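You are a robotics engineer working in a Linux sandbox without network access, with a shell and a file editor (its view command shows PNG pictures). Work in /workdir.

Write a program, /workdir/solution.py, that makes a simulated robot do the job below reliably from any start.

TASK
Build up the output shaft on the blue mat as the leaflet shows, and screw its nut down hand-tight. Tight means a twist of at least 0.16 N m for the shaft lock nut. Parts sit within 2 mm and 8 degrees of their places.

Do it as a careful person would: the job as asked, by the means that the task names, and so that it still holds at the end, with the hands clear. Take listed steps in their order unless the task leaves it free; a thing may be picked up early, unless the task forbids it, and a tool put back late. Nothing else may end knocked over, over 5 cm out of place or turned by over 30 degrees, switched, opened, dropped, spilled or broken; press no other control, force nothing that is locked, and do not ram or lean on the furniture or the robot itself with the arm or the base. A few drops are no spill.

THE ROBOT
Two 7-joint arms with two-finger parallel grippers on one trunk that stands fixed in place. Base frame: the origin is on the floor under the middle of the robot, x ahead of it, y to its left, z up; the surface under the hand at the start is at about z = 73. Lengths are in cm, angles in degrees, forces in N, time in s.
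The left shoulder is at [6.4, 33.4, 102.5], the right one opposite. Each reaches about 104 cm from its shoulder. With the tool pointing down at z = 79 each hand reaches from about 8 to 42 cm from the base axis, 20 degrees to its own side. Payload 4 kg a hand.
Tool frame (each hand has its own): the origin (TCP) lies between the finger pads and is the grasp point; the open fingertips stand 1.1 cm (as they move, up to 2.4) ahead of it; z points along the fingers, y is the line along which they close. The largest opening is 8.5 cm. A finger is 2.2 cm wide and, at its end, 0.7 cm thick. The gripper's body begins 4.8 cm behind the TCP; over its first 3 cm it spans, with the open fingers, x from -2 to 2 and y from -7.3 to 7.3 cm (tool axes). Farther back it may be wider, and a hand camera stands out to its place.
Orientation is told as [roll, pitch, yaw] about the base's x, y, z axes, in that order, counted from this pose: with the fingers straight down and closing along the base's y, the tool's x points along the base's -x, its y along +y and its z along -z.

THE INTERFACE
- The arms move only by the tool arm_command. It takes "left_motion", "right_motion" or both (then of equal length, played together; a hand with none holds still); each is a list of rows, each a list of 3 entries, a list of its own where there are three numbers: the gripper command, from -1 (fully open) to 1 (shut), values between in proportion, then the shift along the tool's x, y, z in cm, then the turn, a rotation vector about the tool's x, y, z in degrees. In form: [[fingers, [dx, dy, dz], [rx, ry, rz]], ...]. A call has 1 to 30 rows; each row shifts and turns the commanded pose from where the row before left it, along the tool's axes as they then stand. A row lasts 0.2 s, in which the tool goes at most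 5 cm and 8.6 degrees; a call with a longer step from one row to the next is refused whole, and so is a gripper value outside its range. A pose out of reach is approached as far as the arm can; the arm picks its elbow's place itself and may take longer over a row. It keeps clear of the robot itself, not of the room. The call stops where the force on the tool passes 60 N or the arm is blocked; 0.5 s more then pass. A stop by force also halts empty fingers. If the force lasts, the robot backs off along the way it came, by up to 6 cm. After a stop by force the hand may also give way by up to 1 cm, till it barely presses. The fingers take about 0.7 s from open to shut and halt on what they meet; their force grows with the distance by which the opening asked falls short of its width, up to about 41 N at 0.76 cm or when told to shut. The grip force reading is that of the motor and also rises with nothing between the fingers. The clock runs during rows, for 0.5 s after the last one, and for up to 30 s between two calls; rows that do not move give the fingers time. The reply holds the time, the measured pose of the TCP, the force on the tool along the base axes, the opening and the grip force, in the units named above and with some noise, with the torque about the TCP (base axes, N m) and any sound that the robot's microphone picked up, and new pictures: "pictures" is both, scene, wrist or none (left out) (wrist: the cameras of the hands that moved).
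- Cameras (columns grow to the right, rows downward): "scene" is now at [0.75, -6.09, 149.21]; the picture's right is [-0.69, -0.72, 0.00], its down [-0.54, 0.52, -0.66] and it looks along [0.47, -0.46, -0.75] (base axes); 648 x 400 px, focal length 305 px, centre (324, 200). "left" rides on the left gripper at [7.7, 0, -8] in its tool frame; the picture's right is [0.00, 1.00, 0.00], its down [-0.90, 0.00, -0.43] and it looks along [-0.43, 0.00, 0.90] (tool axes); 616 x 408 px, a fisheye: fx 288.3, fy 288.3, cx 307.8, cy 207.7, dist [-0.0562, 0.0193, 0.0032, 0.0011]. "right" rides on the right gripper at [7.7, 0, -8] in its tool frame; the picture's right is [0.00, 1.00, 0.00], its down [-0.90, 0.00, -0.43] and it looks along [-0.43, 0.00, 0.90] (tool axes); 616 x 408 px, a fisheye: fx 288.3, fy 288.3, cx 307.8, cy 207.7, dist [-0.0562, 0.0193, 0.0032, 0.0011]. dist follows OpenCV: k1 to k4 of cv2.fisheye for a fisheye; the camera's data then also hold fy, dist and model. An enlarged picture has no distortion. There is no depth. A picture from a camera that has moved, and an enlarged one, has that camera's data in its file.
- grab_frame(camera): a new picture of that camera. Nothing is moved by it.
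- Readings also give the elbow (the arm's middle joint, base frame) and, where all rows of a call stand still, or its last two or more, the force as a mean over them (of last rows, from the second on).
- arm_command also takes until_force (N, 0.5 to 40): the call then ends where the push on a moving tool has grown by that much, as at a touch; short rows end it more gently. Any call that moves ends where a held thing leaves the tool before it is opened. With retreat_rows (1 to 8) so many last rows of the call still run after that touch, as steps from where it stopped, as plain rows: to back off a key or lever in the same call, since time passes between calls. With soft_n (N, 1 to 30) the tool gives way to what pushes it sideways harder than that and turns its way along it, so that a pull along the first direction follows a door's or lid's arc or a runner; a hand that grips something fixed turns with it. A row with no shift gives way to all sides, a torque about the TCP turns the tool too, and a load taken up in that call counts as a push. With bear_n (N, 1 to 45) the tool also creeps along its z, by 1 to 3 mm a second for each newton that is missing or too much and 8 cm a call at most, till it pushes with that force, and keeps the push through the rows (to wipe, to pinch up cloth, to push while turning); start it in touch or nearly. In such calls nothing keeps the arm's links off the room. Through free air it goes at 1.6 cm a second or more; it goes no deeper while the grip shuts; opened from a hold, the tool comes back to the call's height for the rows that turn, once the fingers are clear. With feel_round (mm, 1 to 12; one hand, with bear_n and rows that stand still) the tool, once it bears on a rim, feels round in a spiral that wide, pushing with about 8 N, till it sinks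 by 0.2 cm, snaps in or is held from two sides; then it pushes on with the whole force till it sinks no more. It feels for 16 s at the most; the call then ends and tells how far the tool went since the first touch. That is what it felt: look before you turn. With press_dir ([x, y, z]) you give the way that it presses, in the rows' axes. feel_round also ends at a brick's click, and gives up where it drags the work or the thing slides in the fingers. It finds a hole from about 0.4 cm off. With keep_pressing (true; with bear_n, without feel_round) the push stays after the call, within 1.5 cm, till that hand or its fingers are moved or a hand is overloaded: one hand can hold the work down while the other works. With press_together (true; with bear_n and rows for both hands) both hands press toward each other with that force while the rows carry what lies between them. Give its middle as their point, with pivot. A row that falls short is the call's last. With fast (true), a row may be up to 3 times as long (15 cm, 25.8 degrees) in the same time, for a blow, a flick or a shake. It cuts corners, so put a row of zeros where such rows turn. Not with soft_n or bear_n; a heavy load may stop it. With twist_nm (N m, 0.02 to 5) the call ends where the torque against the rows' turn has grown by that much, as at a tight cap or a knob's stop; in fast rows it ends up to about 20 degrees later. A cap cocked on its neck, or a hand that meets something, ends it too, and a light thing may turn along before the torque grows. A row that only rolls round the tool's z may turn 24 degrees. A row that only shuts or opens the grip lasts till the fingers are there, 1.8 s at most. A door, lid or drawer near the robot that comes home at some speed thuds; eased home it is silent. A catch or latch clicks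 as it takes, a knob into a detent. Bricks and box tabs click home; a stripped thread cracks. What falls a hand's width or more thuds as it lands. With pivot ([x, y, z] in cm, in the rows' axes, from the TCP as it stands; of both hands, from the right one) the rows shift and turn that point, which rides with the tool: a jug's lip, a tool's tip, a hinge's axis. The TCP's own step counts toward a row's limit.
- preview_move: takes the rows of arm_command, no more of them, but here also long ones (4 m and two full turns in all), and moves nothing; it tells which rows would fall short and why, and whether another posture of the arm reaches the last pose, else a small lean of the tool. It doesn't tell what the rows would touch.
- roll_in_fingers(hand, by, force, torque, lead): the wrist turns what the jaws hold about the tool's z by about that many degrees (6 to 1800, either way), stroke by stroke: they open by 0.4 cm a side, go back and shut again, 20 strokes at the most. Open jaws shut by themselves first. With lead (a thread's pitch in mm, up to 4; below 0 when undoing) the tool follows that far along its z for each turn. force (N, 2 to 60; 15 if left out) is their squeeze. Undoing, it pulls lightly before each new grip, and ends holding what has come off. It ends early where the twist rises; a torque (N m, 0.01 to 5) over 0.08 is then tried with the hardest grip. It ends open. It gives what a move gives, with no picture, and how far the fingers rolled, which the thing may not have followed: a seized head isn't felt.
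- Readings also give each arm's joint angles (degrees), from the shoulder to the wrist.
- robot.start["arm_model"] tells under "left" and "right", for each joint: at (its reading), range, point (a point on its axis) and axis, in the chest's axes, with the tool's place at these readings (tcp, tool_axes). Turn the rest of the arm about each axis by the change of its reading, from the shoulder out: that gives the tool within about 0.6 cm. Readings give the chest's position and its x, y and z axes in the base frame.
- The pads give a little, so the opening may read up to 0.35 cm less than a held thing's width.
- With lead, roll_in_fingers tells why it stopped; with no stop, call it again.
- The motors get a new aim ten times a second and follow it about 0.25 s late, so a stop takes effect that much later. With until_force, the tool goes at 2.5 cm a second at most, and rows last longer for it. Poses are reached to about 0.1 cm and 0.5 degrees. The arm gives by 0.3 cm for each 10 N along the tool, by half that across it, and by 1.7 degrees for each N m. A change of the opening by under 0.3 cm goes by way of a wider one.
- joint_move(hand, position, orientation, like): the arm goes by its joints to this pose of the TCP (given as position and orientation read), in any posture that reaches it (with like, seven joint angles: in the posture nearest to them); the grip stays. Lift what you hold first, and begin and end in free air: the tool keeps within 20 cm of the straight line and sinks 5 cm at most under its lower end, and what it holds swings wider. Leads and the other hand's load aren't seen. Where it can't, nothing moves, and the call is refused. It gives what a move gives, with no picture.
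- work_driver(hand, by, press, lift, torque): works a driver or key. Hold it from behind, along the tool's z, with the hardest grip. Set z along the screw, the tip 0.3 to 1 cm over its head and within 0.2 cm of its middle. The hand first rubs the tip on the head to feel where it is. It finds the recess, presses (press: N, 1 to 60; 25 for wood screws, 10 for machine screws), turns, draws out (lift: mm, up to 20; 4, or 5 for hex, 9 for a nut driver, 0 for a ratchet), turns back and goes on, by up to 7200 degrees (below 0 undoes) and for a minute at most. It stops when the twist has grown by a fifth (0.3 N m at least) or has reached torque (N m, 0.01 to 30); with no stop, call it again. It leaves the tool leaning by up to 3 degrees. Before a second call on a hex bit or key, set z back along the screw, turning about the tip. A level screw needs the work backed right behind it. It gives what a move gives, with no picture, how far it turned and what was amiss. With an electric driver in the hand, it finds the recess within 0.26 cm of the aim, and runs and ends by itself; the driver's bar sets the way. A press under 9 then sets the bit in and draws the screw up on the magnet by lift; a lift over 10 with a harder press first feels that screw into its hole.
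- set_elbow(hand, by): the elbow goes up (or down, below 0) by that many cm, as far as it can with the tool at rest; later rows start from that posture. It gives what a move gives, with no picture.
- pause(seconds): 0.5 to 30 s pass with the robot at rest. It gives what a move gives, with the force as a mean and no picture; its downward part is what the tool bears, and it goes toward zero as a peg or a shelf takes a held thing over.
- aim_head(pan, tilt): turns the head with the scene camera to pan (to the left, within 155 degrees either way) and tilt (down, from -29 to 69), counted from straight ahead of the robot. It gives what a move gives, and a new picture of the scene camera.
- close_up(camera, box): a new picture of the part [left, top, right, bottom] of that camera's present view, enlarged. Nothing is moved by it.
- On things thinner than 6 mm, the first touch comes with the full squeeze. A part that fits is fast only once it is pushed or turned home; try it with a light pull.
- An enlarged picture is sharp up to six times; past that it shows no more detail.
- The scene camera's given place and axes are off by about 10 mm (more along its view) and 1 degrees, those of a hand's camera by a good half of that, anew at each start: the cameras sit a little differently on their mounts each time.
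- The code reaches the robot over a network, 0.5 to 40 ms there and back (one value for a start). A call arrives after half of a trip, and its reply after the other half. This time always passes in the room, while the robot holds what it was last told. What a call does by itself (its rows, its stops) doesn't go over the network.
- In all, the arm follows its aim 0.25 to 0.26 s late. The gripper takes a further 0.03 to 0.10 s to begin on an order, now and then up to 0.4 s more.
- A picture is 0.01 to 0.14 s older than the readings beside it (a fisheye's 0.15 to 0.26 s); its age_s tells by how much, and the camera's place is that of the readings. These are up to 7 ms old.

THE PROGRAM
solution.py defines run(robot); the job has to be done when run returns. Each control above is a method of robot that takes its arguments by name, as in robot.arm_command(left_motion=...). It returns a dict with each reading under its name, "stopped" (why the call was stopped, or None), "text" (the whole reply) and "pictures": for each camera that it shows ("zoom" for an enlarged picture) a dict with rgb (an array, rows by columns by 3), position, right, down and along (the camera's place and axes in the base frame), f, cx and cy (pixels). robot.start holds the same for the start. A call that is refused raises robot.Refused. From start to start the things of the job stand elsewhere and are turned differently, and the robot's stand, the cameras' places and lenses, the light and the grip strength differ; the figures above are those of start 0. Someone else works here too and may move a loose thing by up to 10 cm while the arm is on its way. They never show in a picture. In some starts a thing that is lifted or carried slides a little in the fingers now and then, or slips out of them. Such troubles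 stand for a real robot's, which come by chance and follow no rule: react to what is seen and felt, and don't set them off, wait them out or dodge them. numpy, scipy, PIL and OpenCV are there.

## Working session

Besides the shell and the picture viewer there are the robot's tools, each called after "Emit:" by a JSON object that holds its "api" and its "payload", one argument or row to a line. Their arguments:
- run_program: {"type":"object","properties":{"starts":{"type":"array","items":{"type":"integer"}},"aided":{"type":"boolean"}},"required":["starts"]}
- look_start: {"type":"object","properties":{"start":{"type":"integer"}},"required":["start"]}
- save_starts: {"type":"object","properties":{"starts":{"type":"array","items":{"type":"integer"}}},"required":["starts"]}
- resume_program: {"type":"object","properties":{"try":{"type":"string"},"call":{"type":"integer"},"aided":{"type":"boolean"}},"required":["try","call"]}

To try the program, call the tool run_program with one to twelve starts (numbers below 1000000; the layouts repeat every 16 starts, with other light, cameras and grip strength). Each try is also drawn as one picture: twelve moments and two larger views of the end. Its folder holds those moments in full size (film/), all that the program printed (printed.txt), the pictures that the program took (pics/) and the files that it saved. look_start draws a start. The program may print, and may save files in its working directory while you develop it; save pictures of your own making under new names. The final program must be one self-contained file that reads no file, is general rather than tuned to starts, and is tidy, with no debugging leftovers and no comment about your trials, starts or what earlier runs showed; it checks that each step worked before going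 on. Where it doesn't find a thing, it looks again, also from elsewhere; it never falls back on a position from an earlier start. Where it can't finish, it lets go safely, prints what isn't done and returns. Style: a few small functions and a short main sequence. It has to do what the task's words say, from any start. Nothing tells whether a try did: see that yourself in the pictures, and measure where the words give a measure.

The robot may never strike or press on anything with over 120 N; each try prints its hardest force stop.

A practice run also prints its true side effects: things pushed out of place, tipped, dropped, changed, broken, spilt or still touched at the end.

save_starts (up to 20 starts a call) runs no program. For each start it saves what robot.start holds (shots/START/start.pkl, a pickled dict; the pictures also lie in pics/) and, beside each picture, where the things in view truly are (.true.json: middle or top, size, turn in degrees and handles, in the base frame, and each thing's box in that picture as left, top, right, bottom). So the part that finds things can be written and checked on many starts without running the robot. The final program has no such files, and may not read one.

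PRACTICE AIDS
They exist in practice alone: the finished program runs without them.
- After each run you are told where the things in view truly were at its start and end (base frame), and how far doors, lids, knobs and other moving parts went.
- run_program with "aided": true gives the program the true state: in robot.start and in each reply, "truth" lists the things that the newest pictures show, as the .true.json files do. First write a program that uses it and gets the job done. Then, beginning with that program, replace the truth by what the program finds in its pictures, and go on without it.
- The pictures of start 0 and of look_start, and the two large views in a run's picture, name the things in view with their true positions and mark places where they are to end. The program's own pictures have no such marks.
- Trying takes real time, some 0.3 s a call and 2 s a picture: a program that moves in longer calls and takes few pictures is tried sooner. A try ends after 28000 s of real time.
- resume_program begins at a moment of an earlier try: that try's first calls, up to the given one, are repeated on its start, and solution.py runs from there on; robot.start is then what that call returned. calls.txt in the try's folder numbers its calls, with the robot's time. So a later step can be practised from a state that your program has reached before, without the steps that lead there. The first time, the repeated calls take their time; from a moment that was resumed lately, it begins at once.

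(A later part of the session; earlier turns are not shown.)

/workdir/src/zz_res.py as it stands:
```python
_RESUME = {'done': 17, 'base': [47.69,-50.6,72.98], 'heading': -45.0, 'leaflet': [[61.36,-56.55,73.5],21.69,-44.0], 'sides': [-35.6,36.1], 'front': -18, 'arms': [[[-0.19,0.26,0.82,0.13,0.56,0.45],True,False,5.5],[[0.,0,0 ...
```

```bash
cd /workdir && cat src/b_vis.py
```

```text
# ---------------------------------------------------------------- pictures

class View:
    """A picture with its camera, corrected by how that camera sits on its mount."""

    def __init__(self, picture, mount=np.zeros(6)):
        self.data, self.rgb = picture, picture['rgb']
        axes = np.array([picture['right'], picture['down'], picture['along']]).T
        self.eye = picture['position'] + axes @ mount[:3]
        self.axes = axes @ Rotation.from_rotvec(mount[3:], degrees=True).as_matrix()

    def pixels(self, points):
        x, y, z = np.moveaxis((points - self.eye) @ self.axes, -1, 0)
        if self.data.get('model') == 'fisheye':
            r = np.hypot(x, y) + 1e-9
            angle = np.arctan2(r, z)
            scale = angle * np.polyval([*self.data['dist'][::-1], 1], angle ** 2) / r
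        else:
            scale = 1 / np.maximum(z, 1e-3)
        f = self.data['f']
        return np.stack([self.data['cx'] + f * x * scale, self.data['cy'] + self.data.get('fy', f) * y * scale], -1)

    def shows(self, point, half):
        pixels = self.pixels(point + half * np.array([toward(h) for h in range(0, 360, 45)]))
        return ((pixels > 0) & (pixels < self.rgb.shape[1::-1])).all()

    def plan(self, centre, half, cell):
        """The level plane through the centre as seen from above, and the place of each of its cells."""
        shifts = grid(half, cell)
        points = centre + np.dstack([shifts.real, shifts.imag, np.zeros(shifts.shape)])
        uv = (self.pixels(points) - 0.5).astype(np.float32)
        return cv2.remap(self.rgb, uv[..., 0], uv[..., 1], cv2.INTER_LINEAR).astype(np.float32), points

    def cells(self, points, centre, half, cell):
        """The columns and rows at which the points show in such a plan."""
        points = self.eye + (points - self.eye) * (centre[2] - self.eye[2]) / (points[..., 2:] - self.eye[2])
        return np.rint((points - centre)[..., :2] / cell).astype(np.int32) + round(half / cell)


def grid(half, cell):
    steps = np.arange(-round(half / cell), round(half / cell) + 1) * cell
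    return steps[None] + 1j * steps[:, None]


def disc(diameter):
    return cv2.getStructuringElement(cv2.MORPH_ELLIPSE, (int(diameter) | 1,) * 2)


def outlines(mask):
    return cv2.findContours(mask.astype(np.uint8), cv2.RETR_EXTERNAL, cv2.CHAIN_APPROX_NONE)[0]


def filled(outline, shape):
    return cv2.drawContours(np.zeros(shape[:2], np.uint8), [outline], 0, 1, -1)


def box_round(outline, points):
    """Middle, length, width and the heading of the short sides of the smallest box round an outline."""
    (x, y), (length, width), angle = cv2.minAreaRect(points[outline[:, 0, 1], outline[:, 0, 0], :2].astype(np.float32))
    if length > width:
        angle += 90
    away = np.degrees(np.arctan2(y, x))
    return np.array([x, y, points[0, 0, 2]]), max(length, width), min(length, width), away + wrap(angle - away, 180)


def find_plate(view):
    """The shaft's yellow base plate with blue all round it: its middle and the heading away from the robot."""
    image, points = view.plan(np.array([40.0, 0.0, TABLE + 1]), 100, 0.25)
    red, green, blue = np.moveaxis(image + 8, 2, 0)
    yellow = (blue < 0.7 * green) & (green < 1.05 * red) & (green > 0.6 * red)
    mat = (blue > 1.25 * red) & (blue > 1.05 * green)
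    for outline in outlines(cv2.morphologyEx(yellow.astype(np.uint8), cv2.MORPH_CLOSE, disc(9))):
        middle, length, width, heading = box_round(outline, points)
        if 10.3 < length < 13.3 and 7.8 < width < 10.3:
            inside = filled(cv2.convexHull(outline), image.shape)
            around = cv2.dilate(inside, disc(21)) > cv2.dilate(inside, disc(5))
            if inside.sum() * 0.25 ** 2 > 0.88 * length * width and mat[around].mean() > 0.6:
                return middle, heading
    return None


class MatPlan:
    """The blue mat from above: its area, and which cells of it are covered by things."""
    HALF, CELL = 60, 0.15

    def __init__(self, view, centre):
        self.view, self.centre = view, centre
        image, self.points = view.plan(centre, self.HALF, self.CELL)
        red, green, blue = np.moveaxis(np.log(cv2.GaussianBlur(image, (0, 0), 1) + 5), 2, 0)
        near = (np.linalg.norm(self.points - centre, axis=2) < 25) & (blue - red > 0.2)
        if near.sum() * self.CELL ** 2 < 200:
            raise Trouble('the blue mat is not in view')
        mat = ((blue - red > 0.5 * np.median((blue - red)[near])) & (blue > np.median(blue[near]) - 0.55)
               & (blue - green > 0.4 * np.median((blue - green)[near]))).astype(np.uint8)
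        mat = cv2.morphologyEx(mat, cv2.MORPH_OPEN, disc(0.7 / self.CELL))
        pieces = [o for o in outlines(mat)
                  if cv2.contourArea(o) * self.CELL ** 2 > 30 and (filled(o, mat.shape) & near).any()]
        self.area = cv2.erode(filled(cv2.convexHull(np.vstack(pieces)), mat.shape), disc(0.6 / self.CELL))
        covered = cv2.drawContours(np.zeros_like(mat), outlines(self.area > mat), -1, 1, -1)
        self.covered = cv2.morphologyEx(covered, cv2.MORPH_OPEN, disc(1.1 / self.CELL))

    def box_near(self, point, least):
        """The box round the nearest covered patch, without what is narrower than the least width."""
        wide = cv2.morphologyEx(self.covered, cv2.MORPH_OPEN, disc(least / self.CELL))
        return min((box_round(outline, self.points) for outline in outlines(wide)),
                   key=lambda box: np.linalg.norm(box[0] - point), default=(point, 0, 0, 0))

    def plate(self):
        """The middle and heading of the base plate."""
        middle, length, width, heading = self.box_near(self.centre, 4)
        if not (10.5 < length < 13.5 and 7.8 < width < 10.5):
            raise Trouble('the base plate is not in view')
        return middle, heading

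    def leaflet(self, heading):
        """The middle of the leaflet's foot, its half width, and the heading in which it leans back."""
        outline = max(outlines(self.covered), key=cv2.contourArea)
        rim = self.points[outline[:, 0, 1], outline[:, 0, 0]] - self.centre
        _, h, back = max(((abs(rim @ toward(h) - back) < 0.3).sum(), h, back)
                         for h in heading + np.arange(-15, 16) for back in np.arange(6, 22, 0.2))
        across = rim[abs(rim @ toward(h) - back) < 0.5] @ toward(h + 90)
        if len(across) == 0 or np.ptp(across) < 30:
            return self.centre + 10 * toward(heading), 30, heading
        return self.centre + back * toward(h) + (across.min() + across.max()) / 2 * toward(h + 90), np.ptp(across) / 2, h

    def strike_out(self, corners):
        """Takes a known convex thing out of the covered cells."""
        cells = self.view.cells(np.array(corners), self.centre, self.HALF, self.CELL)
        cv2.fillConvexPoly(self.covered, cv2.convexHull(cells), 0)

    def biggest(self):
        """The middle of the widest patch that is still covered, or None."""
        depth = cv2.distanceTransform(self.covered, cv2.DIST_L2, 5) * self.CELL
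        return self.points[np.unravel_index(depth.argmax(), depth.shape)] if depth.max() > 0.65 else None


def cylinder(foot, radius, height):
    return [foot + radius * toward(h) + z * UP for h in range(0, 360, 20) for z in (0, height)]


def find_shaft_end(view, guess, reach):
    """The contrast and place of the bright disc inside the shaft's dark chamfer, on the level of the guess."""
    cell = 0.015
    image, points = view.plan(guess, reach + 1, cell)
    grey, r = image.mean(2), abs(grid(0.9, cell))
    near = np.linalg.norm(points - guess, axis=2) < reach
    best = -1, None
    for radius in (0.62, 0.64, 0.66, 0.68, 0.70):
        inner, outer = (r > radius - 0.1) & (r <= radius), (r > radius) & (r < radius + 0.08)
        contrast = cv2.filter2D(grey, -1, inner / inner.sum() - outer / outer.sum()) * near
        if contrast.max() > best[0]:
            best = contrast.max(), points[np.unravel_index(contrast.argmax(), contrast.shape)]
    return best


def fit_mount(sightings, tip, doubt):
    """The camera's correction and the shaft's end that agree best with (picture, pixel) sightings, and the misses."""
    def misses(x):
        views = [View(picture, x[:6]) for picture, _ in sightings]
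        return np.array([(v.pixels(x[6:]) - pixel) * ((x[6:] - v.eye) @ v.axes[:, 2]) / v.data['f']
                         for v, (_, pixel) in zip(views, sightings)])

    def errors(x):
        return np.r_[misses(x).ravel() / 0.03, x[:6] / 0.6, (x[6:] - tip) / doubt]

    x = least_squares(errors, np.r_[np.zeros(6), tip], loss='soft_l1', f_scale=2).x
    return x[:6], x[6:], np.linalg.norm(misses(x), axis=1)


def edge_field(image, cell):
    """Edge strength, evened out locally, with twice the edge's direction as its phase."""
    smooth = cv2.GaussianBlur(np.sqrt(image), (0, 0), 0.025 / cell)
    slope = (np.gradient(smooth, axis=1) + 1j * np.gradient(smooth, axis=0)) / cell
    power = (abs(slope) ** 2).sum(2)
    return (slope ** 2).sum(2) / (0.5 * power + cv2.GaussianBlur(power, (0, 0), 0.12 / cell) + 8)


class Patch:
    """A close view of one spot, in which round parts are matched by their circles."""
    HALF, CELL = 5.0, 0.025
    ROUND = np.exp(2j * np.pi * np.arange(72) / 72)

    def __init__(self, view, centre):
        self.view, self.centre = view, centre
        self.image, _ = view.plan(centre, self.HALF, self.CELL)
        self.edges = edge_field(self.image, self.CELL)

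    def circle(self, field, feet, radius, height):
        middles = feet + height * UP - self.view.eye
        scales = (self.centre[2] - self.view.eye[2]) / middles[..., 2:] / self.CELL
        cells = (self.view.eye - self.centre + self.HALF)[:2] / self.CELL + 0.5 + middles[..., :2] * scales
        columns, rows = (np.clip((cells[..., [k]] + radius * scales * along).astype(np.int32), 0, len(field) - 1)
                         for k, along in enumerate((self.ROUND.real, self.ROUND.imag)))
        return field[rows, columns]

    def rim_edges(self, feet, radius, height):
        return (self.circle(self.edges, feet, radius, height) * self.ROUND ** -2).real

    def gain(self, kind, feet):
        """How much of the edges is explained by such a part with the middle of its underside at each of the feet."""
        return sum(strength * (2 * self.rim_edges(feet, radius, height).mean(-1) - strength)
                   for radius, height, strength in kind.circles if strength)

    def place(self, kind, guess, reach, doubt=0.012):
        """The best fit within reach of the guess: its foot on the guess's level, its foot by its size, its gain."""
        share = 0.0
        for half, step, span, pitch in ((reach, 0.08, doubt, 0.012), (0.08, 0.016, 0.012, 0.003)):
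            shifts = grid(half, step).ravel()
            shifts = shifts[abs(shifts) <= half]
            feet = guess + np.c_[shifts.real, shifts.imag, np.zeros(len(shifts))]
            shares = share + grid(span, pitch)[0].real
            sized = feet + shares[:, None, None] * (feet + kind.height * UP - self.view.eye)
            gains = self.gain(kind, sized)
            k, j = np.unravel_index(gains.argmax(), gains.shape)
            guess, share = feet[j], shares[k]
        return guess, sized[k, j], gains[k, j]

    def warmth(self, kind, foot):
        """How much more red than blue the part's top is, with the mat taken as the measure of the light."""
        (inner, _, _), (outer, height, _) = kind.circles[-2:]
        top = np.median(self.circle(self.image, foot, (inner + outer) / 2, height), 0) + 5
        around = self.image[::8, ::8].reshape(-1, 3) + 5
        warmths = np.log(around[:, 0] / around[:, 2])
        return np.log(top[0] / top[2]) - np.percentile(warmths, 25) - 0.55

    def phase(self, kind, foot):
        """The heading of a spline groove, or of a flat of the nut."""
        inner, outer = (self.rim_edges(foot, radius, kind.height) for radius in kind.sixfold)
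        return np.degrees(np.angle(((inner - outer) * self.ROUND ** 6).sum())) / 6


def convincing(kind, gain):
    return gain > 0.3 * sum(strength ** 2 for _, _, strength in kind.circles)


class Spot:
    """Something that lies on the mat, with how well and where each kind of part would fit it."""

    def __init__(self, view, guess, reach):
        self.patch = Patch(view, guess + UP)
        self.feet, self.sized, self.scores = {STRAY: guess}, {}, {}
        for kind in KINDS:
            self.feet[kind], self.sized[kind], gain = self.patch.place(kind, guess, reach)
            self.scores[kind] = gain - 1.5 * (self.patch.warmth(kind, self.sized[kind]) - kind.warmth) ** 2
        best = max(KINDS, key=self.scores.get)
        self.kind = best if self.could_be(best) else STRAY

    @property
    def foot(self):
        return self.feet[self.kind]

    @property
    def phase(self):
        return self.patch.phase(self.kind, self.sized[self.kind]) if self.kind.sixfold else 0

    def could_be(self, kind):
        return convincing(kind, self.scores[kind])
```

```bash
cd /workdir && cat src/c_arm.py src/d_bench.py
```

```text
# ---------------------------------------------------------------- arms

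class Arm:
    SWIVELS = np.radians(np.arange(-70, 71, 10.0))[:, None]

    def __init__(self, robot, side):
        self.robot, self.side = robot, side
        self.sign = 1 if side == 'right' else -1
        self.shoulder = np.array(robot.start['chest position']) + [6.0, -33.0 * self.sign, 0.0]
        self.reply = robot.start
        self.p, self.R = self.measured()
        self.gap = 8.5
        self.parked = False
        self.mount = np.zeros(6)   # correction of the camera's place and axes
        self.calibrated = False
        self.last_frame = None

    def read(self, name):
        return np.array(self.reply[f'{self.side}_{name}'])

    def measured(self):
        R = Rotation.from_euler('xyz', self.read('orientation'), degrees=True).as_matrix()
        return self.read('position'), R @ np.diag([-1.0, 1.0, -1.0])

    def postures(self, p, R):
        """Joint angles and elbow places for a range of elbow swivels, or None out of reach."""
        wrist = p - HAND * R[:, 2]
        span = np.linalg.norm(wrist - self.shoulder)
        if not 24 < span < UPPER_ARM + FOREARM - 1:
            return None
        line = (wrist - self.shoulder) / span
        high = (UP - line * line[2]) / np.hypot(line[0], line[1])
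        along = (UPPER_ARM ** 2 - FOREARM ** 2 + span ** 2) / (2 * span)
        out = np.cos(self.SWIVELS) * high + np.sin(self.SWIVELS) * np.cross(line, high)
        elbow = self.shoulder + along * line + np.sqrt(UPPER_ARM ** 2 - along ** 2) * out
        upper, fore = (elbow - self.shoulder) / UPPER_ARM, (wrist - elbow) / FOREARM
        hinge = np.cross(out, line)
        first = Rotation.from_matrix(np.stack([np.cross(hinge, upper), hinge, upper], -1))
        second = Rotation.from_matrix(np.stack([np.cross(hinge, fore), hinge, fore], -1))
        last = second.inv() * Rotation.from_matrix(R @ np.diag([-1.0, -1.0, 1.0]))
        q = np.c_[first.as_euler('ZYZ'), np.arccos((upper * fore).sum(1)), last.as_euler('ZYZ')]
        s = self.sign
        return np.degrees(q) * [s, 1, -s, 1, -s, 1, -s], elbow

    def posture(self, poses):
        """The joint angles at the first pose from which all the poses are easiest, and that ease in degrees."""
        found = [self.postures(p, R) for p, R in poses]
        if any(f is None for f in found):
            return None, -99
        q, elbow = (np.array(part) for part in zip(*found))
        room = np.min([(JOINT_LIMITS - abs(q)).min(2), q[..., 3] - 12, q[..., 5] - 10, 2 * (elbow[..., 2] - 108)], 0)
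        room = np.minimum(room.min(0), 30) - 99 * (abs(np.diff(q, axis=0))[..., 4:] > 150).any((0, 2))
        best = np.argmax(room - 3 * abs(self.SWIVELS[:, 0]))
        return q[0, best], room[best]

    def follow(self, poses, **guards):
        """Goes through the poses, a row for each. Returns whether a guard stopped it; any other stop is trouble."""
        grip, rows = float(np.clip(1 - 2 * self.gap / 8.5, -1, 1)), []
        for p, R in poses:
            spin = Rotation.from_matrix(self.R.T @ R).as_rotvec(degrees=True)
            rows.append([grip, (self.R.T @ (p - self.p)).round(5).tolist(), spin.round(5).tolist()])
            self.p, self.R = p, R
        aim, stopped = self.p, False
        for k in range(0, len(rows), 30):
            self.reply = self.robot.arm_command(**{f'{self.side}_motion': rows[k:k + 30]}, **guards)
            if self.reply['stopped'] or 'bear_n' in guards:
                stopped = True
                break
        if stopped or np.linalg.norm(self.measured()[0] - aim) > 1:
            self.p, self.R = self.measured()
            if not (stopped and guards):
                raise Trouble(f"the {self.side} arm fell short of its aim ({self.reply['stopped'] or 'out of reach'})")
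        return stopped

    def line(self, p, R=None, step=4.5, **guards):
        spin = Rotation.from_matrix(self.R.T @ (self.R if R is None else R)).as_rotvec()
        count = int(max(1, np.ceil(np.linalg.norm(p - self.p) / step), np.ceil(np.linalg.norm(spin) / 0.14)))
        return self.follow([(self.p + (p - self.p) * share, self.R @ Rotation.from_rotvec(spin * share).as_matrix())
                            for share in np.arange(1, count + 1) / count], **guards)

    def swing(self, p, R, like=None):
        """A move by the joints; over a short way it trims the pose more finely than rows do."""
        like = self.read('joint angles') if like is None else like
        angles = Rotation.from_matrix(R @ np.diag([-1.0, 1.0, -1.0])).as_euler('xyz', degrees=True)
        self.reply = self.robot.joint_move(hand=self.side, position=p.tolist(), orientation=angles.tolist(),
                                           like=like.tolist())
        self.p, self.R = self.measured() if self.reply['stopped'] else (p, R)
        if self.reply['stopped']:
            raise Trouble(f"the {self.side} arm fell short of its aim ({self.reply['stopped']})")

    def travel(self, p, R, like=None):
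        """A long move through free air, if need be by way of an easy pose in between."""
        like = self.posture([(p, R)])[0] if like is None else like
        self.parked = False
        try:
            self.swing(p, R, like)
        except self.robot.Refused:
            x, y, _ = (p + self.p) / 2 - self.shoulder
            heading = np.degrees(np.arctan2(y, x))
            via = (at_height(self.shoulder + np.clip(np.hypot(x, y), 45, 62) * toward(heading), TABLE + TRANSIT + 4),
                   tool_axes(heading, 20))
            self.swing(*via, self.posture([via])[0])
            self.swing(p, R, like)

    def park(self):
        if not self.parked:
            self.travel(np.array([40, -55 * self.sign, TABLE + 42]), tool_axes(-30 * self.sign, 0))
            self.parked = True

    def grip(self, gap):
        if gap != self.gap:
            self.gap = gap
            self.follow([(self.p, self.R)] * 2)

    def wait(self, seconds=0.5):
        self.reply = self.robot.pause(seconds=seconds)

    def view(self):
        self.wait()
        picture = self.robot.grab_frame(camera=self.side)['pictures'][self.side]
        self.last_frame = picture, *self.measured()
        return View(picture, self.mount)

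    def close_view(self, point, half):
        """An enlarged view that reaches about so far round the point."""
        if self.last_frame is None:
            self.view()
        (picture, then_p, then_R), (p, R) = self.last_frame, self.measured()
        frame, point = View(picture, self.mount), then_p + then_R @ R.T @ (point - p)
        size = np.clip(picture['f'] * half / np.linalg.norm(point - frame.eye), 51, 150)
        middle = np.clip(frame.pixels(point), size, np.array(frame.rgb.shape[1::-1]) - size)
        reply = self.robot.close_up(camera=self.side, box=np.r_[middle - size, middle + size].tolist())
        return View(reply['pictures']['zoom'], self.mount)


# ---------------------------------------------------------------- the work place

def gap_over(aside, above):
    """Distance from a solid that reaches down to the table, given how far beside and above it a point is."""
    return np.where(above > 0, np.hypot(np.maximum(aside, 0), above), aside)


class Bench:
    """The two arms and what is known of the place where they work."""

    def __init__(self, robot):
        self.robot = robot
        self.arms = [Arm(robot, 'right'), Arm(robot, 'left')]
        self.steps = list(STEPS)   # those still to do
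        self.base = None           # the shaft's axis at the level of the mat
        self.heading = None        # square to the base plate, away from the robot
        self.leaflet = None
        self.sides = None          # how far the mat reaches to the right and left of the shaft
        self.front = None          # and toward the robot
        self.spots = []            # the loose things on the mat
        self.surveyed = False      # whether those are still to be trusted
        self.load = None           # the part that a hand has taken
        self.at_shaft = False      # whether the next part has come so near the shaft that it may be on it
        self.tried = []            # the headings in which that part has been approached
        self.misfits = []          # the places where it seemed to be from afar, but not from close by

    @property
    def tip(self):
        return self.base + SHAFT_HEIGHT * UP

    def raised(self, p):
        return at_height(p, max(p[2], self.base[2] + TRANSIT))

    def call(self, arm):
        """Makes way for this arm."""
        for other in self.arms:
            if other is not arm:
                other.park()

    def place(self, ahead, left):
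        return self.base + ahead * toward(self.heading) + left * toward(self.heading + 90)

    def distances(self, points, target=None, shaft=True):
        """How far each point is from the nearest thing other than the target."""
        offsets, height = points - self.base, points[:, 2] - self.base[2]
        ahead, left = offsets @ toward(self.heading), offsets @ toward(self.heading + 90)
        foot, half, facing = self.leaflet
        gaps = [gap_over(np.maximum(abs(ahead) - 4.6, abs(left) - 6), height - 1.3),
                gap_over(np.minimum(left - self.sides[0], self.sides[1] - left) + 3, height - 4),
                np.max([height / 2 - 0.866 * (points - foot) @ toward(facing), height - 27,
                        abs((points - foot) @ toward(facing + 90)) - half], 0) - 0.7]
        if shaft:
            gaps.append(gap_over(np.hypot(ahead, left) - 3.5, height - SHAFT_HEIGHT - 1))
        for spot in self.spots:
            if spot is not target:
                aside = np.linalg.norm((points - spot.foot)[:, :2], axis=1) - spot.kind.width / 2
                gaps.append(gap_over(aside, height - spot.kind.height))
        return np.min(gaps, 0)

    def clearance(self, p, R, gap, target=None, shaft=True):
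        """The least distance of the hand from other things on its way down to this pose."""
        centres, radii = hand_spheres(p, R, gap)
        return (self.distances(centres, target, shaft) - radii).min()

    def fixtures(self):
        """The corners of the plate, the shaft with its parts and the leaflet."""
        foot, half, facing = self.leaflet
        stack = self.steps[0][1] + 2
        return [[self.place(a, b) + z * UP for a in (-4.9, 4.9) for b in (-6.3, 6.3) for z in (0, 1.3)],
                cylinder(self.base, 3.2, stack), cylinder(self.base, 1.3, SHAFT_HEIGHT + 0.3),
                [foot + a * toward(facing + 90) + b * (0.5 * toward(facing) + 0.866 * UP)
                 for a in (-half - 0.4, half + 0.4) for b in (-0.4, 31)]]

    def name_spots(self):
        """Shares out the parts that are still wanted among the spots. Returns the kinds that are found."""
        wanted = [kind for kind, _ in self.steps]
        if not self.spots:
            return []
        scores = np.array([[spot.scores[kind] * spot.could_be(kind) for kind in wanted] for spot in self.spots])
        names = {i: wanted[j] for i, j in zip(*linear_sum_assignment(scores, maximize=True)) if scores[i, j] > 0}
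        for i, spot in enumerate(self.spots):
            spot.kind = names.get(i, STRAY)
        return list(names.values())


def viewpoints(bench, shifts):
    """(arm, p, R) for looking down on the mat from these shifts ahead and to the left, where an arm reaches them."""
    for ahead, left in shifts:
        eye = bench.place(ahead, left) + 46 * UP
        poses = [(eye - R @ CAMERA, R) for R in (tool_axes(bench.heading, 12), tool_axes(bench.heading, 25))]
        yield from [(arm, *pose) for pose in poses for arm in bench.arms if arm.posture([pose])[1] > 5][:1]


def look_down(bench, arm, p, R):
    bench.call(arm)
    arm.travel(p, R)
    arm.grip(8.5)
    return MatPlan(arm.view(), bench.base + 0.5 * UP)


def find_bench(bench):
    """Finds the shaft with the head's camera, then measures the place from above."""
    found = find_plate(View(bench.robot.start['pictures']['scene']))
    for pan, tilt in ((0, 45), (-45, 50), (45, 50), (-20, 35), (20, 35), (-90, 50), (90, 50)):
        if found is None:
            bench.call(None)
            found = find_plate(View(bench.robot.aim_head(pan=pan, tilt=tilt)['pictures']['scene']))
    if found is None:
        raise Trouble('the shaft is nowhere to be seen')
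    bench.base, bench.heading = at_height(found[0], TABLE), found[1]
    for viewpoint in viewpoints(bench, ((0, 0), (-3, 0), (0, 3), (0, -3), (3, 0))):
        try:
            plan = look_down(bench, *viewpoint)
            middle, bench.heading = plan.plate()
        except Trouble as trouble:
            print(f'{trouble}: looking from elsewhere')
            continue
        bench.base = at_height(middle, TABLE)
        bench.leaflet = plan.leaflet(bench.heading)
        mat = plan.points[plan.area > 0] - bench.base
        across = mat @ toward(bench.heading + 90)
        bench.sides, bench.front = (across.min(), across.max()), (mat @ toward(bench.heading)).min()
        return
    raise Trouble('the base plate cannot be measured')


def spots_in(bench, arm, plan):
    """Takes a closer look at each loose thing in the plan."""
    views, spots = [], []
    for corners in bench.fixtures():
        plan.strike_out(corners)
    while (middle := plan.biggest()) is not None and len(spots) < 40:
        view = next((v for v in views if v.shows(middle, 4.2)), None)
        if view is None:
            view = arm.close_view(middle, 5)
            views.append(view)
        spot = Spot(view, at_height(middle, bench.base[2]), 2)
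        plan.strike_out(cylinder(middle, 1.2, 0))
        plan.strike_out(cylinder(spot.foot, spot.kind.width / 2 + 0.4, spot.kind.height))
        spots.append(spot)
    return spots


def survey(bench):
    """Finds the loose parts afresh, from further viewpoints as long as some are missing."""
    bench.spots, bench.surveyed = [], False
    for arm, p, R in viewpoints(bench, ((0, 0), (0, -24), (0, 24), (-12, 0))):
        calibrate(bench, arm)
        for spot in spots_in(bench, arm, look_down(bench, arm, p, R)):
            if sum(np.linalg.norm(spot.foot - misfit) < 1.5 for misfit in bench.misfits) > 1:
                spot.scores = dict.fromkeys(KINDS, 0)
            twins = [other for other in bench.spots if np.linalg.norm(other.foot - spot.foot) < 2]
            if all(max(spot.scores.values()) > max(twin.scores.values()) for twin in twins):
                bench.spots = [other for other in bench.spots if other not in twins] + [spot]
        if len(bench.name_spots()) == len(bench.steps):
            bench.spots = [spot for spot in bench.spots if spot.kind is not STRAY]
            break
    bench.surveyed = True


def shaft_headings(bench, arm, kind, seat, headings):
    """(ease, heading, posture) for those headings in which the arm can bring the part down the shaft."""
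    options = []
    for heading in headings:
        turns = range(0, STROKE + 1, 30) if kind is NUT else [0]
        poses = [grip_pose(kind, bench.base + seat * UP, heading - turn) for turn in turns]
        posture, room = arm.posture([(bench.raised(poses[0][0]), poses[0][1])] + poses)
        if room > 4 and all(bench.clearance(*pose, kind.width + 1.5, shaft=False) > 0.5 for pose in poses):
            options.append((min(room, 22), heading, posture))
    return options


def feel_shaft(arm, tip):
    """The height of the shaft's end, by a light touch with the shut fingers."""
    arm.grip(0)
    arm.line(tip + 1.5 * UP - arm.R @ finger_corner(0))
    touched = arm.line(arm.p - 4 * UP, step=0.15, until_force=3)
    p, R = arm.measured()
    arm.line(arm.p + 3 * UP)
    if not touched:
        raise Trouble('the end of the shaft is not where it seemed')
    return (p + R @ finger_corner(0))[2]


def shaft_views(tip, heading):
    R = tool_axes(heading, LEAN)
    return [(tip + up * UP + side * R[:, 1] - R @ finger_corner(3), R) for up, side in ((10, 6), (10, -6), (2, 0))]


def calibrate(bench, arm):
    """Looks at the shaft's end from two sides, for the camera's correction. The first arm also fixes that end."""
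    if arm.calibrated:
        return
    bench.call(arm)
    rooms = {h: arm.posture(shaft_views(bench.tip, h))[1] for h in bench.heading + np.arange(-120, 121, 10)}
    easy = [heading for heading, room in rooms.items() if room >= min(15, max(rooms.values()))]
    first = not any(other.calibrated for other in bench.arms)
    tip, sightings, doubt = bench.tip, [], [2, 2, 0.5] if first else 0.02
    arm.grip(8.5)
    for heading in (easy[0], easy[-1]):
        poses = shaft_views(tip, heading)
        arm.line(bench.raised(arm.p))
        arm.travel(*poses[0], arm.posture(poses)[0])
        for pose in poses:
            arm.line(*pose)
            arm.wait()
            view = arm.close_view(tip, 3)
            contrast, place = find_shaft_end(view, tip, 1.5 if sightings else 2.2)
            if contrast > 40:
                sightings.append((view.data, view.pixels(place)))
                arm.mount, tip, _ = fit_mount(sightings, bench.tip, doubt)
    if len(sightings) < 4:
        raise Trouble('the end of the shaft is hard to see')
    if first:
        tip[2], doubt = feel_shaft(arm, tip), [2, 2, 0.01]
    arm.line(bench.raised(arm.p))
    arm.mount, tip, misses = fit_mount(sightings, tip if first else bench.tip, doubt)
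    if np.median(misses) > 0.08:
        raise Trouble('the views of the shaft disagree')
    bench.base, arm.calibrated = tip - SHAFT_HEIGHT * UP, True
```

```bash
cd /workdir && cat src/e_work.py src/z_dev.py res.py ed.py
```

```text
# ---------------------------------------------------------------- taking and laying down

class Load:
    """A part in the fingers."""

    def __init__(self, arm, kind, foot, bias=0.0):
        p, R = arm.measured()
        self.arm, self.kind = arm, kind
        self.offset = R.T @ (foot - p)   # of the middle of its underside, in tool axes
        self.phase = 0.0                 # of its grooves or flats, from the tool's heading
        self.bias = bias                 # how much too high it looks by its size

    def foot(self):
        p, R = self.arm.measured()
        return p + R @ self.offset

    def pose(self, foot, heading):
        R = tool_axes(heading, self.kind.lean)
        return foot - R @ self.offset, R

    def held(self):
        return self.arm.gap == 0 and abs(self.arm.read('finger_gap') - self.kind.width) < 0.5

    def check(self):
        if not self.held():
            raise Trouble(f'the {self.kind.name} is not in the fingers')

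    def inspect(self):
        """Looks how the part sits in the fingers now."""
        self.check()
        kind, foot = self.kind, self.foot()
        patch = Patch(self.arm.close_view(foot + kind.height * UP, 4.2), foot + UP)
        foot, sized, gain = patch.place(kind, foot, 0.9, doubt=0.048)
        if not convincing(kind, gain) or abs(sized[2] - self.bias - foot[2]) > 0.3:
            raise Trouble(f'the {kind.name} sits badly in the fingers')
        p, R = self.arm.measured()
        self.offset = R.T @ (foot - p)
        if kind.sixfold:
            self.phase = patch.phase(kind, sized) - heading_of(R)

    def lower(self, z, step, force=8):
        return self.arm.line(self.arm.p + (z - self.foot()[2]) * UP, step=step, until_force=force)


def opening(kind):
    return min(kind.width + 1.2, 8.5)


def spline_headings(bench, phase):
    """The tool headings that bring grooves of this phase in the hand into line with the shaft's splines."""
    return bench.heading + 90 - phase + np.arange(0, 360, 60)


def plan_pick(bench, kind):
    """The spot, arm, heading and posture that give the most room for taking such a part to the shaft."""
    options = []
    for arm, spot in ((arm, spot) for arm in bench.arms for spot in bench.spots if spot.kind is kind):
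        at_shaft, phase = shaft_headings(bench, arm, kind, bench.steps[0][1], range(0, 360, 5)), spot.phase
        for heading in phase + np.arange(30, 390, 60) if kind is NUT else range(0, 360, 10):
            p, R = grip_pose(kind, spot.foot, heading)
            posture, room = arm.posture([(bench.raised(p), R), (p, R)])
            eases = [ease for ease, there, _ in at_shaft if kind.sixfold is not GROOVES
                     or abs(wrap(spline_headings(bench, phase - heading) - there)).min() < 3]
            clear = bench.clearance(p, R, opening(kind), spot)
            if room > 3 and clear > 0 and eases:
                effort = (6 * arm.parked + 4 * (not arm.calibrated) + abs(posture - arm.read('joint angles')).max() / 50
                          + 8 * sum(abs(wrap(heading - tried)) < 25 for tried in bench.tried))
                options.append((10 * min(clear, 1.5) + min(room, max(eases), 20) - effort, spot, arm, heading, posture))
    if not options:
        raise Trouble(f'the {kind.name} cannot be reached')
    return max(options, key=lambda option: option[0])[1:]


def hover(bench, arm, spot, heading):
    """Comes close over the part and finds it afresh from there. Returns it, with the heading to grip it in."""
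    kind = spot.kind
    arm.gap = opening(kind)
    for _ in range(3):
        p, R = grip_pose(kind, spot.foot, heading)
        arm.line(p + 4 * UP, R)
        arm.swing(p + 4 * UP, R)
        seen = Spot(arm.close_view(spot.foot + UP, 4.7), at_height(spot.foot, bench.base[2]), 1.5)
        bench.spots[bench.spots.index(spot)] = seen
        if seen.kind is STRAY:
            bench.misfits.append(spot.foot)
            raise Trouble(f'the {kind.name} is no longer where it was')
        if not seen.could_be(kind) or seen.scores[kind] < seen.scores[seen.kind] - 0.4:
            bench.misfits.append(spot.foot)
            seen.scores[kind] = 0
            return seen, heading
        seen.kind = kind
        if kind is NUT:
            heading += wrap(seen.phase + 30 - heading, 60)
        shift, spot = np.linalg.norm(seen.foot - spot.foot), seen
        if bench.clearance(*grip_pose(kind, spot.foot, heading), opening(kind), spot) < -0.2:
            raise Trouble(f'there is no room beside the {kind.name}')
        if shift < 0.6:
            return spot, heading
    raise Trouble(f'the {kind.name} does not keep still')


def approach(bench, kind):
    """Brings a hand over a part that proves from close by to be of this kind."""
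    for _ in range(3):
        if not bench.surveyed or kind not in bench.name_spots():
            survey(bench)
        if kind not in bench.name_spots():
            set_right(bench, *find_stray(bench, kind))
            continue
        spot, arm, heading, posture = plan_pick(bench, kind)
        bench.tried.append(heading)
        calibrate(bench, arm)
        bench.call(arm)
        p, R = grip_pose(kind, spot.foot, heading)
        arm.travel(bench.raised(p), R, posture)
        spot, heading = hover(bench, arm, spot, heading)
        if spot.kind is kind:
            return arm, spot, heading
        arm.line(bench.raised(arm.p))
    raise Trouble(f'the {kind.name} is not found upright')


def grasp(arm, p, R, above):
    """Goes gently down to this pose from so far above it, and shuts the fingers."""
    arm.line(p + above * UP, R)
    if arm.line(p + 0.15 * UP, step=0.5, until_force=6):
        raise Trouble('the fingers met something on their way down')
    arm.swing(p, R)
    arm.grip(0)


def pick(bench, kind):
    """Takes such a part from the mat."""
    arm, spot, heading = approach(bench, kind)
    grasp(arm, *grip_pose(kind, spot.foot, heading), 3)
    bench.spots.remove(spot)
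    bench.load = Load(arm, kind, spot.foot, spot.sized[kind][2] - spot.foot[2])
    bench.load.check()
    arm.line(arm.p + 4 * UP, step=1.5)
    arm.swing(arm.p, arm.R)
    bench.load.inspect()


def rise(bench, arm):
    try:
        arm.line(bench.raised(arm.p))
    except Trouble:
        arm.swing(bench.raised(arm.p), arm.R)


def let_go(bench):
    arm, kind = bench.load.arm, bench.load.kind
    arm.grip(min(kind.width + 1.5, 8.5))
    bench.load = None
    rise(bench, arm)


def free_place(bench, load):
    """A pose in which the held part lies well apart from all else on the mat, and the posture for it."""
    feet = np.array([bench.place(ahead, left) for ahead in np.arange(bench.front + 7, 9, 2)
                     for left in np.arange(bench.sides[0] + 9, bench.sides[1] - 9, 2)])
    spaces = bench.distances(feet)
    for k in np.argsort(0.02 * np.linalg.norm(feet - load.arm.p, axis=1) - np.minimum(spaces, 8)):
        poses = [load.pose(feet[k], heading) for heading in range(0, 360, 15)]
        options = [(*load.arm.posture([(bench.raised(p), R), (p, R)]), p, R) for p, R in poses
                   if bench.clearance(p + load.kind.height / 2 * UP, R, load.kind.width + 1.5) > 1]
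        posture, room, p, R = max(options, key=lambda option: option[1], default=(None, 0, None, None))
        if room > 8 and spaces[k] > load.kind.width / 2 + 1:
            return p, R, posture
    raise Trouble(f'there is no free place for the {load.kind.name}')


def set_down(bench):
    """Lays the held part on the mat."""
    load = bench.load
    p, R, posture = free_place(bench, load)
    load.arm.line(bench.raised(load.arm.p), step=1.5)
    load.arm.travel(bench.raised(p), R, posture)
    load.arm.line(p + 5 * UP, step=3)
    load.lower(bench.base[2] - 0.5, 0.25, force=4)
    let_go(bench)
    bench.surveyed, bench.misfits = False, []


def find_stray(bench, kind):
    """Looks from straight above at what lies on the mat unnamed. Returns the box round the first that may be a part."""
    for stray in [spot for spot in bench.spots if spot.kind is STRAY][:4]:
        offset = stray.foot - bench.base
        for viewpoint in viewpoints(bench, [(offset @ toward(bench.heading), offset @ toward(bench.heading + 90))]):
            plan = look_down(bench, *viewpoint)
            for corners in bench.fixtures() + [cylinder(spot.foot, spot.kind.width / 2 + 0.2, spot.kind.height)
                                               for spot in bench.spots if spot.kind is not STRAY]:
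                plan.strike_out(corners)
            middle, length, width, heading = plan.box_near(stray.foot, 0.9)
            if np.linalg.norm(middle - stray.foot) < 5 and 2.3 < length < 7:
                bench.spots = [spot for spot in bench.spots
                               if spot.kind is not STRAY or np.linalg.norm(spot.foot - middle) > 6]
                return at_height(middle, bench.base[2]), length, width, heading
    raise Trouble(f'the {kind.name} is nowhere to be seen')


def set_right(bench, middle, length, width, heading):
    """Takes a fallen part off what it leans on, or else tips it so far that it comes to lie on its other face."""
    alone = bench.distances(middle[None])[0] > length / 2 + 0.7
    on_edge, gap = width < 0.85 * length, min(length + 1.8, 8.5)
    options = []
    for arm, lean, way in product(bench.arms, (-45, -30, -15) if alone else (0, 20, 40),
                                  heading + np.arange(0, 360, 180 if on_edge else 15)):
        R = tool_axes(way, lean)
        p = middle + (0.7 if on_edge else 0.2) * UP - R @ (finger_corner(length) * [np.sign(lean), 1, 1])
        posture, room = arm.posture([(bench.raised(p), R), (p, R)])
        clear = bench.clearance(p, R, gap)
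        if room > 3 and clear > -0.3:
            options.append((10 * min(clear, 1) + min(room, 15) - alone * lean - 5 * arm.parked, arm, lean, p, R, posture))
    if not options:
        raise Trouble('a fallen part cannot be reached')
    _, arm, lean, p, R, posture = max(options, key=lambda option: option[0])
    bench.call(arm)
    arm.travel(bench.raised(p), R, posture)
    arm.gap = gap
    grasp(arm, p, R, 6.5)
    kind = STRAY._replace(width=float(arm.read('finger_gap')), lean=STRAY.lean if alone else lean)
    if kind.width < 0.6:
        raise Trouble('the fingers missed a fallen part')
    bench.load = Load(arm, kind, middle + alone * UP)
    set_down(bench)


# ---------------------------------------------------------------- work at the shaft

def carry(bench, load, seat):
    """Brings the part just over the shaft's end, with its grooves in line with the splines."""
    arm, kind = load.arm, load.kind
    arm.line(bench.raised(arm.p), step=1.5)
    headings = spline_headings(bench, load.phase) if kind.sixfold is GROOVES else range(0, 360, 5)
    options = shaft_headings(bench, arm, kind, seat, headings)
    if not options:
        raise Trouble(f'the {kind.name} cannot be brought to the shaft as it is held')
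    _, heading, posture = max(options, key=lambda o: o[0] - abs(o[2] - arm.read('joint angles')).max() / 30)
    p, R = load.pose(bench.tip + 1.2 * UP, heading)
    bench.at_shaft = True
    arm.travel(bench.raised(p), R, posture)
    arm.line(p + 0.7 * UP)
    arm.swing(p, R)
    load.inspect()
    if kind.sixfold is GROOVES:
        heading += wrap(spline_headings(bench, load.phase)[0] - heading, 60)
    arm.swing(*load.pose(bench.tip + 0.5 * UP, heading))


def slide_down(bench, load, z):
    """Lowers the part along the shaft to its seat. Where it catches, it is eased up and tried a little aside."""
    arm, heading = load.arm, heading_of(load.arm.R)
    for tries in range(14):
        if tries:
            aside = (0.09 + 0.012 * tries) * toward(137.5 * tries)
            turn = 0.4 * tries * (-1) ** tries if load.kind.sixfold else 0
            arm.line(arm.p + 0.6 * UP, step=0.5)
            arm.swing(*load.pose(at_height(bench.base + aside, load.foot()[2]), heading + turn))
        if load.foot()[2] > z + 3:
            if load.lower(z + 2.6, 0.5):
                load.check()
                continue
            arm.swing(*load.pose(at_height(bench.base, z + 2.6), heading_of(arm.R)))
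        load.lower(z - 0.5, 0.2)
        load.check()
        if load.foot()[2] < z + 0.15:
            return
    raise Trouble(f'the {load.kind.name} does not go down to its seat')


def feel_part(bench, kind, seat):
    """Presses on a part that may be loose on the shaft. Returns the arm, and the part's foot if it is there."""
    options = [(ease - 6 * arm.parked, arm, heading, posture) for arm in bench.arms
               for ease, heading, posture in shaft_headings(bench, arm, kind, seat, range(0, 360, 10))]
    if not options:
        raise Trouble('the shaft cannot be reached')
    _, arm, heading, posture = max(options, key=lambda option: option[0])
    gap, R = max(2.3, 2 * min(kind.circles)[0] + 0.15), tool_axes(heading, kind.lean)
    p = bench.tip + 2.5 * UP - R @ finger_corner(gap)
    bench.call(arm)
    arm.travel(bench.raised(p), R, posture)
    arm.gap = gap
    arm.line(p + 0.5 * UP)
    arm.swing(p, R)
    touched = arm.line(p - (SHAFT_HEIGHT + 3 - seat - kind.height) * UP, step=0.3, until_force=10)
    p, R = arm.measured()
    arm.line(arm.p + UP)
    return arm, at_height(bench.base, (p + R @ finger_corner(gap))[2] - kind.height) if touched else None


def retake(bench, kind, seat):
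    """Grips the part again if it is on the shaft but not yet in place. Returns whether it is in place."""
    arm, foot = feel_part(bench, kind, seat)
    seated = foot is not None and foot[2] < bench.base[2] + seat + 0.15 and kind is not NUT
    if foot is None or seated:
        bench.at_shaft = False
        arm.line(bench.raised(arm.p))
        return seated
    arm.grip(kind.width + 1.5)
    grasp(arm, *grip_pose(kind, foot, heading_of(arm.R)), kind.height + 0.5)
    bench.load = Load(arm, kind, foot)
    bench.load.check()
    if kind is not NUT:
        if arm.line(arm.p + (bench.tip[2] + 1.2 - foot[2]) * UP, step=0.5, until_force=20):
            raise Trouble(f'the {kind.name} sticks on the shaft')
        bench.at_shaft = False
        set_down(bench)
    return False


def twist(bench, arm):
    """The clockwise twist that the hand puts on the shaft."""
    lever = (arm.read('position') - bench.tip) / 100
    return (arm.read('ft_torque') + np.cross(lever, arm.read('wrist_force')))[2]


def stroke(bench, load, z, start, step):
    """Turns the nut on from this height and heading, bit by bit once it resists. Returns whether it is tight."""
    def pose(turn):
        return load.pose(at_height(bench.tip, z - LEAD * turn / 360), start - turn)

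    arm = load.arm
    if twist(bench, arm) < 0.1:
        arm.follow([pose(turn) for turn in range(step, STROKE + 1, step)], twist_nm=0.15)
    turn = wrap(start - heading_of(arm.R))
    while turn < STROKE - 1:
        turn += 1 if twist(bench, arm) > 0.1 else 2
        arm.follow([pose(turn)])
        if twist(bench, arm) > TWIST:
            arm.wait(1)
            if twist(bench, arm) > TWIST:
                return True
    return False


def screw_down(bench, load, seat):
    """Sets the nut on the thread and turns it, stroke by stroke, until it is tight."""
    arm, start = load.arm, heading_of(load.arm.R)
    if load.foot()[2] > bench.tip[2]:
        load.lower(bench.base[2] + THREAD_START - 0.4, 0.15, force=4)
    load.check()
    z = load.foot()[2]
    if z > bench.base[2] + THREAD_START + 0.25:
        raise Trouble('the nut does not sit on the thread')
    while not stroke(bench, load, z, start, 8 if z > seat + 0.2 else 2):
        z -= LEAD * STROKE / 360
        if z < seat - 0.3:
            raise Trouble('the nut does not become tight')
        arm.grip(opening(NUT) + 0.2)
        arm.follow([load.pose(at_height(bench.tip, z), start - turn) for turn in range(STROKE - 8, -1, -8)])
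        arm.swing(arm.p, arm.R)
        arm.grip(0)
        load.check()
    if z > seat + 0.3:
        raise Trouble('the nut binds before it is down')


# ---------------------------------------------------------------- the job

def install(bench):
    """Puts the next part in its place."""
    kind, seat = bench.steps[0]
    if not (bench.at_shaft and retake(bench, kind, seat)):
        if bench.load is None:
            pick(bench, kind)
            carry(bench, bench.load, seat)
        if kind is NUT:
            screw_down(bench, bench.load, bench.base[2] + seat)
        else:
            slide_down(bench, bench.load, bench.base[2] + seat)
        let_go(bench)
    bench.steps, bench.at_shaft, bench.tried, bench.misfits = bench.steps[1:], False, [], []


def recover(bench):
    """Empties the hands and raises them, after a step has gone wrong."""
    load = bench.load
    if load and load.held() and not (bench.at_shaft and load.foot()[2] < bench.tip[2]):
        bench.at_shaft = False
        set_down(bench)
    for arm in bench.arms:
        if bench.base is not None and arm.p[2] < bench.base[2] + TRANSIT - 3:
            if arm.gap == 0:
                arm.grip(opening(load.kind) if load else min(arm.read('finger_gap') + 2, 8.5))
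            rise(bench, arm)
    bench.load, bench.surveyed = None, False


def persist(bench, step):
    """Does the step, starting it afresh whenever it goes wrong. Returns whether it worked."""
    for attempt in range(ATTEMPTS):
        try:
            if attempt:
                recover(bench)
            step(bench)
            return True
        except (Trouble, bench.robot.Refused) as trouble:
            print(trouble)
    return False


def stand_clear(bench):
    recover(bench)
    bench.call(None)


def run(robot):
    bench = Bench(robot)
    going = persist(bench, find_bench)
    while going and bench.steps:
        going = persist(bench, install)
    persist(bench, stand_clear)
    if bench.steps:
        print('Not done:', ', '.join(kind.name for kind, _ in bench.steps))
    else:
        print('The shaft is built up and its nut is tight.')


# ======================= development instrumentation
import time as _time, traceback as _tb
np.set_printoptions(suppress=True, precision=2, linewidth=220)
_S = {'load': None, 'truth': None}
class _Spy:
    def __init__(s, r): s._r = r; s.start = r.start; s.Refused = r.Refused; s.n = 0
    def __getattr__(s, name):
        f = getattr(s._r, name)
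        def g(**kw):
            s.n += 1
            r = f(**kw)
            if r.get('truth') is not None and r.get('pictures'): _S['truth'] = r['truth']
            side = kw.get('hand') or ('left' if 'left_motion' in kw else 'right' if 'right_motion' in kw else None)
            if side and f'{side}_position' in r:
                o = {k: v for k, v in kw.items() if k in ('until_force', 'bear_n', 'twist_nm')}
                extra = [l for l in r['text'].split('\n') if ': [' not in l and not l.startswith(('t:', 'left_', 'right_')) and l.strip()]
                print('   #%d %.1f %s %s p %s F %s T %s gap %s q %s %s %s' % (s.n, r['t'], name[:5] + side[0], o or '', r[side + '_position'], r[side + '_wrist_force'], r[side + '_ft_torque'],
                      r[side + '_finger_gap'], np.round(r[side + '_joint angles']).astype(int).tolist(), (r['stopped'] or '')[:110], [e for e in extra if e != r['stopped']] or ''))
            return r
        return g
def _near(foot, d=3):
    return [(t['name'], t['centre'], t['yaw'], t['tilt']) for t in _S['truth'] or [] if np.linalg.norm(np.array(t['centre']) - foot) < d]
def _after(owner, name, fn):
    f = owner[name] if isinstance(owner, dict) else getattr(owner, name)
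    def g(*a, **k):
        r = f(*a, **k); fn(r, *a, **k); return r
    if isinstance(owner, dict): owner[name] = g
    else: setattr(owner, name, g)
_G = globals(); _plan = plan_pick
_after(_G, 'find_bench', lambda r, b: _S.update(b=b) or print('BENCH', b.base, b.heading, b.leaflet, b.sides))
_after(_G, 'survey', lambda r, b: print('SURVEY', len(b.name_spots()), 'of', len(b.steps), *['\n     %s %s %.2f' % (s.kind.name, s.foot, s.scores.get(s.kind, max(s.scores.values()))) for s in b.spots]))
_after(_G, 'find_stray', lambda r, *a: print('STRAY', r, _near(r[0], 5)))
_after(_G, 'free_place', lambda r, *a: print('FREE', r[0], heading_of(r[1]), r[2]))
_after(_G, 'feel_part', lambda r, b, k, s: print('FEEL', k.name, s, r[1] is not None and r[1] - b.base))
_after(_G, 'find_shaft_end', lambda r, *a: print('  END', r))
_after(_G, 'fit_mount', lambda r, *a: print('  FIT', r))
_after(_G, 'feel_shaft', lambda r, *a: print('  FELT', r))
_after(_G, 'plan_pick', lambda r, b, k: print('PICK', k.name, r[0].foot, r[1].side, r[2], r[3].round(), 'clear %.1f' % b.clearance(*grip_pose(k, r[0].foot, r[2]), opening(k), r[0])))
_after(_G, 'hover', lambda r, b, a, s, h: print('  HOVER', r[0].foot, 'shift', r[0].foot - s.foot, sorted([(round(float(v), 2), k.name[:8]) for k, v in r[0].scores.items()])[-2:], _near(r[0].foot)))
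_after(_G, 'stroke', lambda r, b, l, z, *a: print('  STROKE', r, 'z %.2f' % (z - b.base[2]), 'twist %.2f' % twist(b, l.arm), 'foot', l.foot() - b.base))
_after(Load, 'lower', lambda r, l, *a, **k: 'b' in _S and print('  LOWERED', l.foot() - _S['b'].base))
_insp = Load.inspect; _place = Patch.place
def _pl(s, *a, **k):
    _S['place'] = _place(s, *a, **k); return _S['place']
Patch.place = _pl
def _inspect(l):
    f0 = l.foot(); l.check()
    try: _insp(l)
    finally: print('  INSPECT', l.foot(), 'shift', l.foot() - f0, 'phase %.1f' % wrap(l.phase + heading_of(l.arm.R), 60), 'gain %.2f dz %.2f' % (_S['place'][2] / sum(c[2] ** 2 for c in l.kind.circles), _S['place'][1][2] - l.bias - f0[2]), 'mid z %.2f' % (l.foot()[2] + l.kind.height / 2), _near(l.foot()))
Load.inspect = _inspect
_install = install; _find = find_bench; _RESUME = None
def install(b):
    if not b.tried and not b.at_shaft:
        print('STATE', b.robot.n, repr(dict(done=18 - len(b.steps), base=b.base.tolist(), heading=float(b.heading), leaflet=[b.leaflet[0].tolist(), float(b.leaflet[1]), float(b.leaflet[2])], sides=[float(x) for x in b.sides], front=float(b.front),
          arms=[[a.mount.tolist(), a.calibrated, a.parked, a.gap] for a in b.arms])))
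    _install(b)
def find_bench(b):
    if not _RESUME: return _find(b)
    s = _RESUME; _S['b'] = b; b.steps = STEPS[s['done']:]; b.base = np.array(s['base']); b.heading = s['heading']; b.leaflet = (np.array(s['leaflet'][0]), *s['leaflet'][1:]); b.sides = s['sides']; b.front = s['front']
    for a, (m, c, p, g) in zip(b.arms, s['arms']):
        a.mount, a.calibrated, a.gap = np.array(m), c, float(a.read('finger_gap')); a.parked = bool(np.linalg.norm(a.p - [40, -55 * a.sign, 115]) < 2)
_run = run
def run(robot):
    try: _run(_Spy(robot))
    except Exception: print(_tb.format_exc())
    print('\n' * 1600)
"""python3 res.py run n_done [extra.py]: build solution.py to resume that run at the step after n_done parts"""
import sys,subprocess
run,done=sys.argv[1],int(sys.argv[2])
l=[l for l in open(f'runs/{run}/printed.txt') if l.startswith('STATE') and f"'done': {done}," in l][0]
_,n,d=l.split(' ',2)
open('src/zz_res.py','w').write('_RESUME = '+d+'\n'+(open(sys.argv[3]).read() if len(sys.argv)>3 else ''))
subprocess.run(['./build.sh','src/zz_res.py']);print('call',n)
def sub(f,a,b):
    f='/workdir/src/'+f;s=open(f).read();assert s.count(a)==1,(f,a,s.count(a));open(f,'w').write(s.replace(a,b))
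def between(f,a,b,new):
    f='/workdir/src/'+f;s=open(f).read();i=s.index(a);j=s.index(b,i) if b else len(s);open(f,'w').write(s[:i]+new+s[j:])
```

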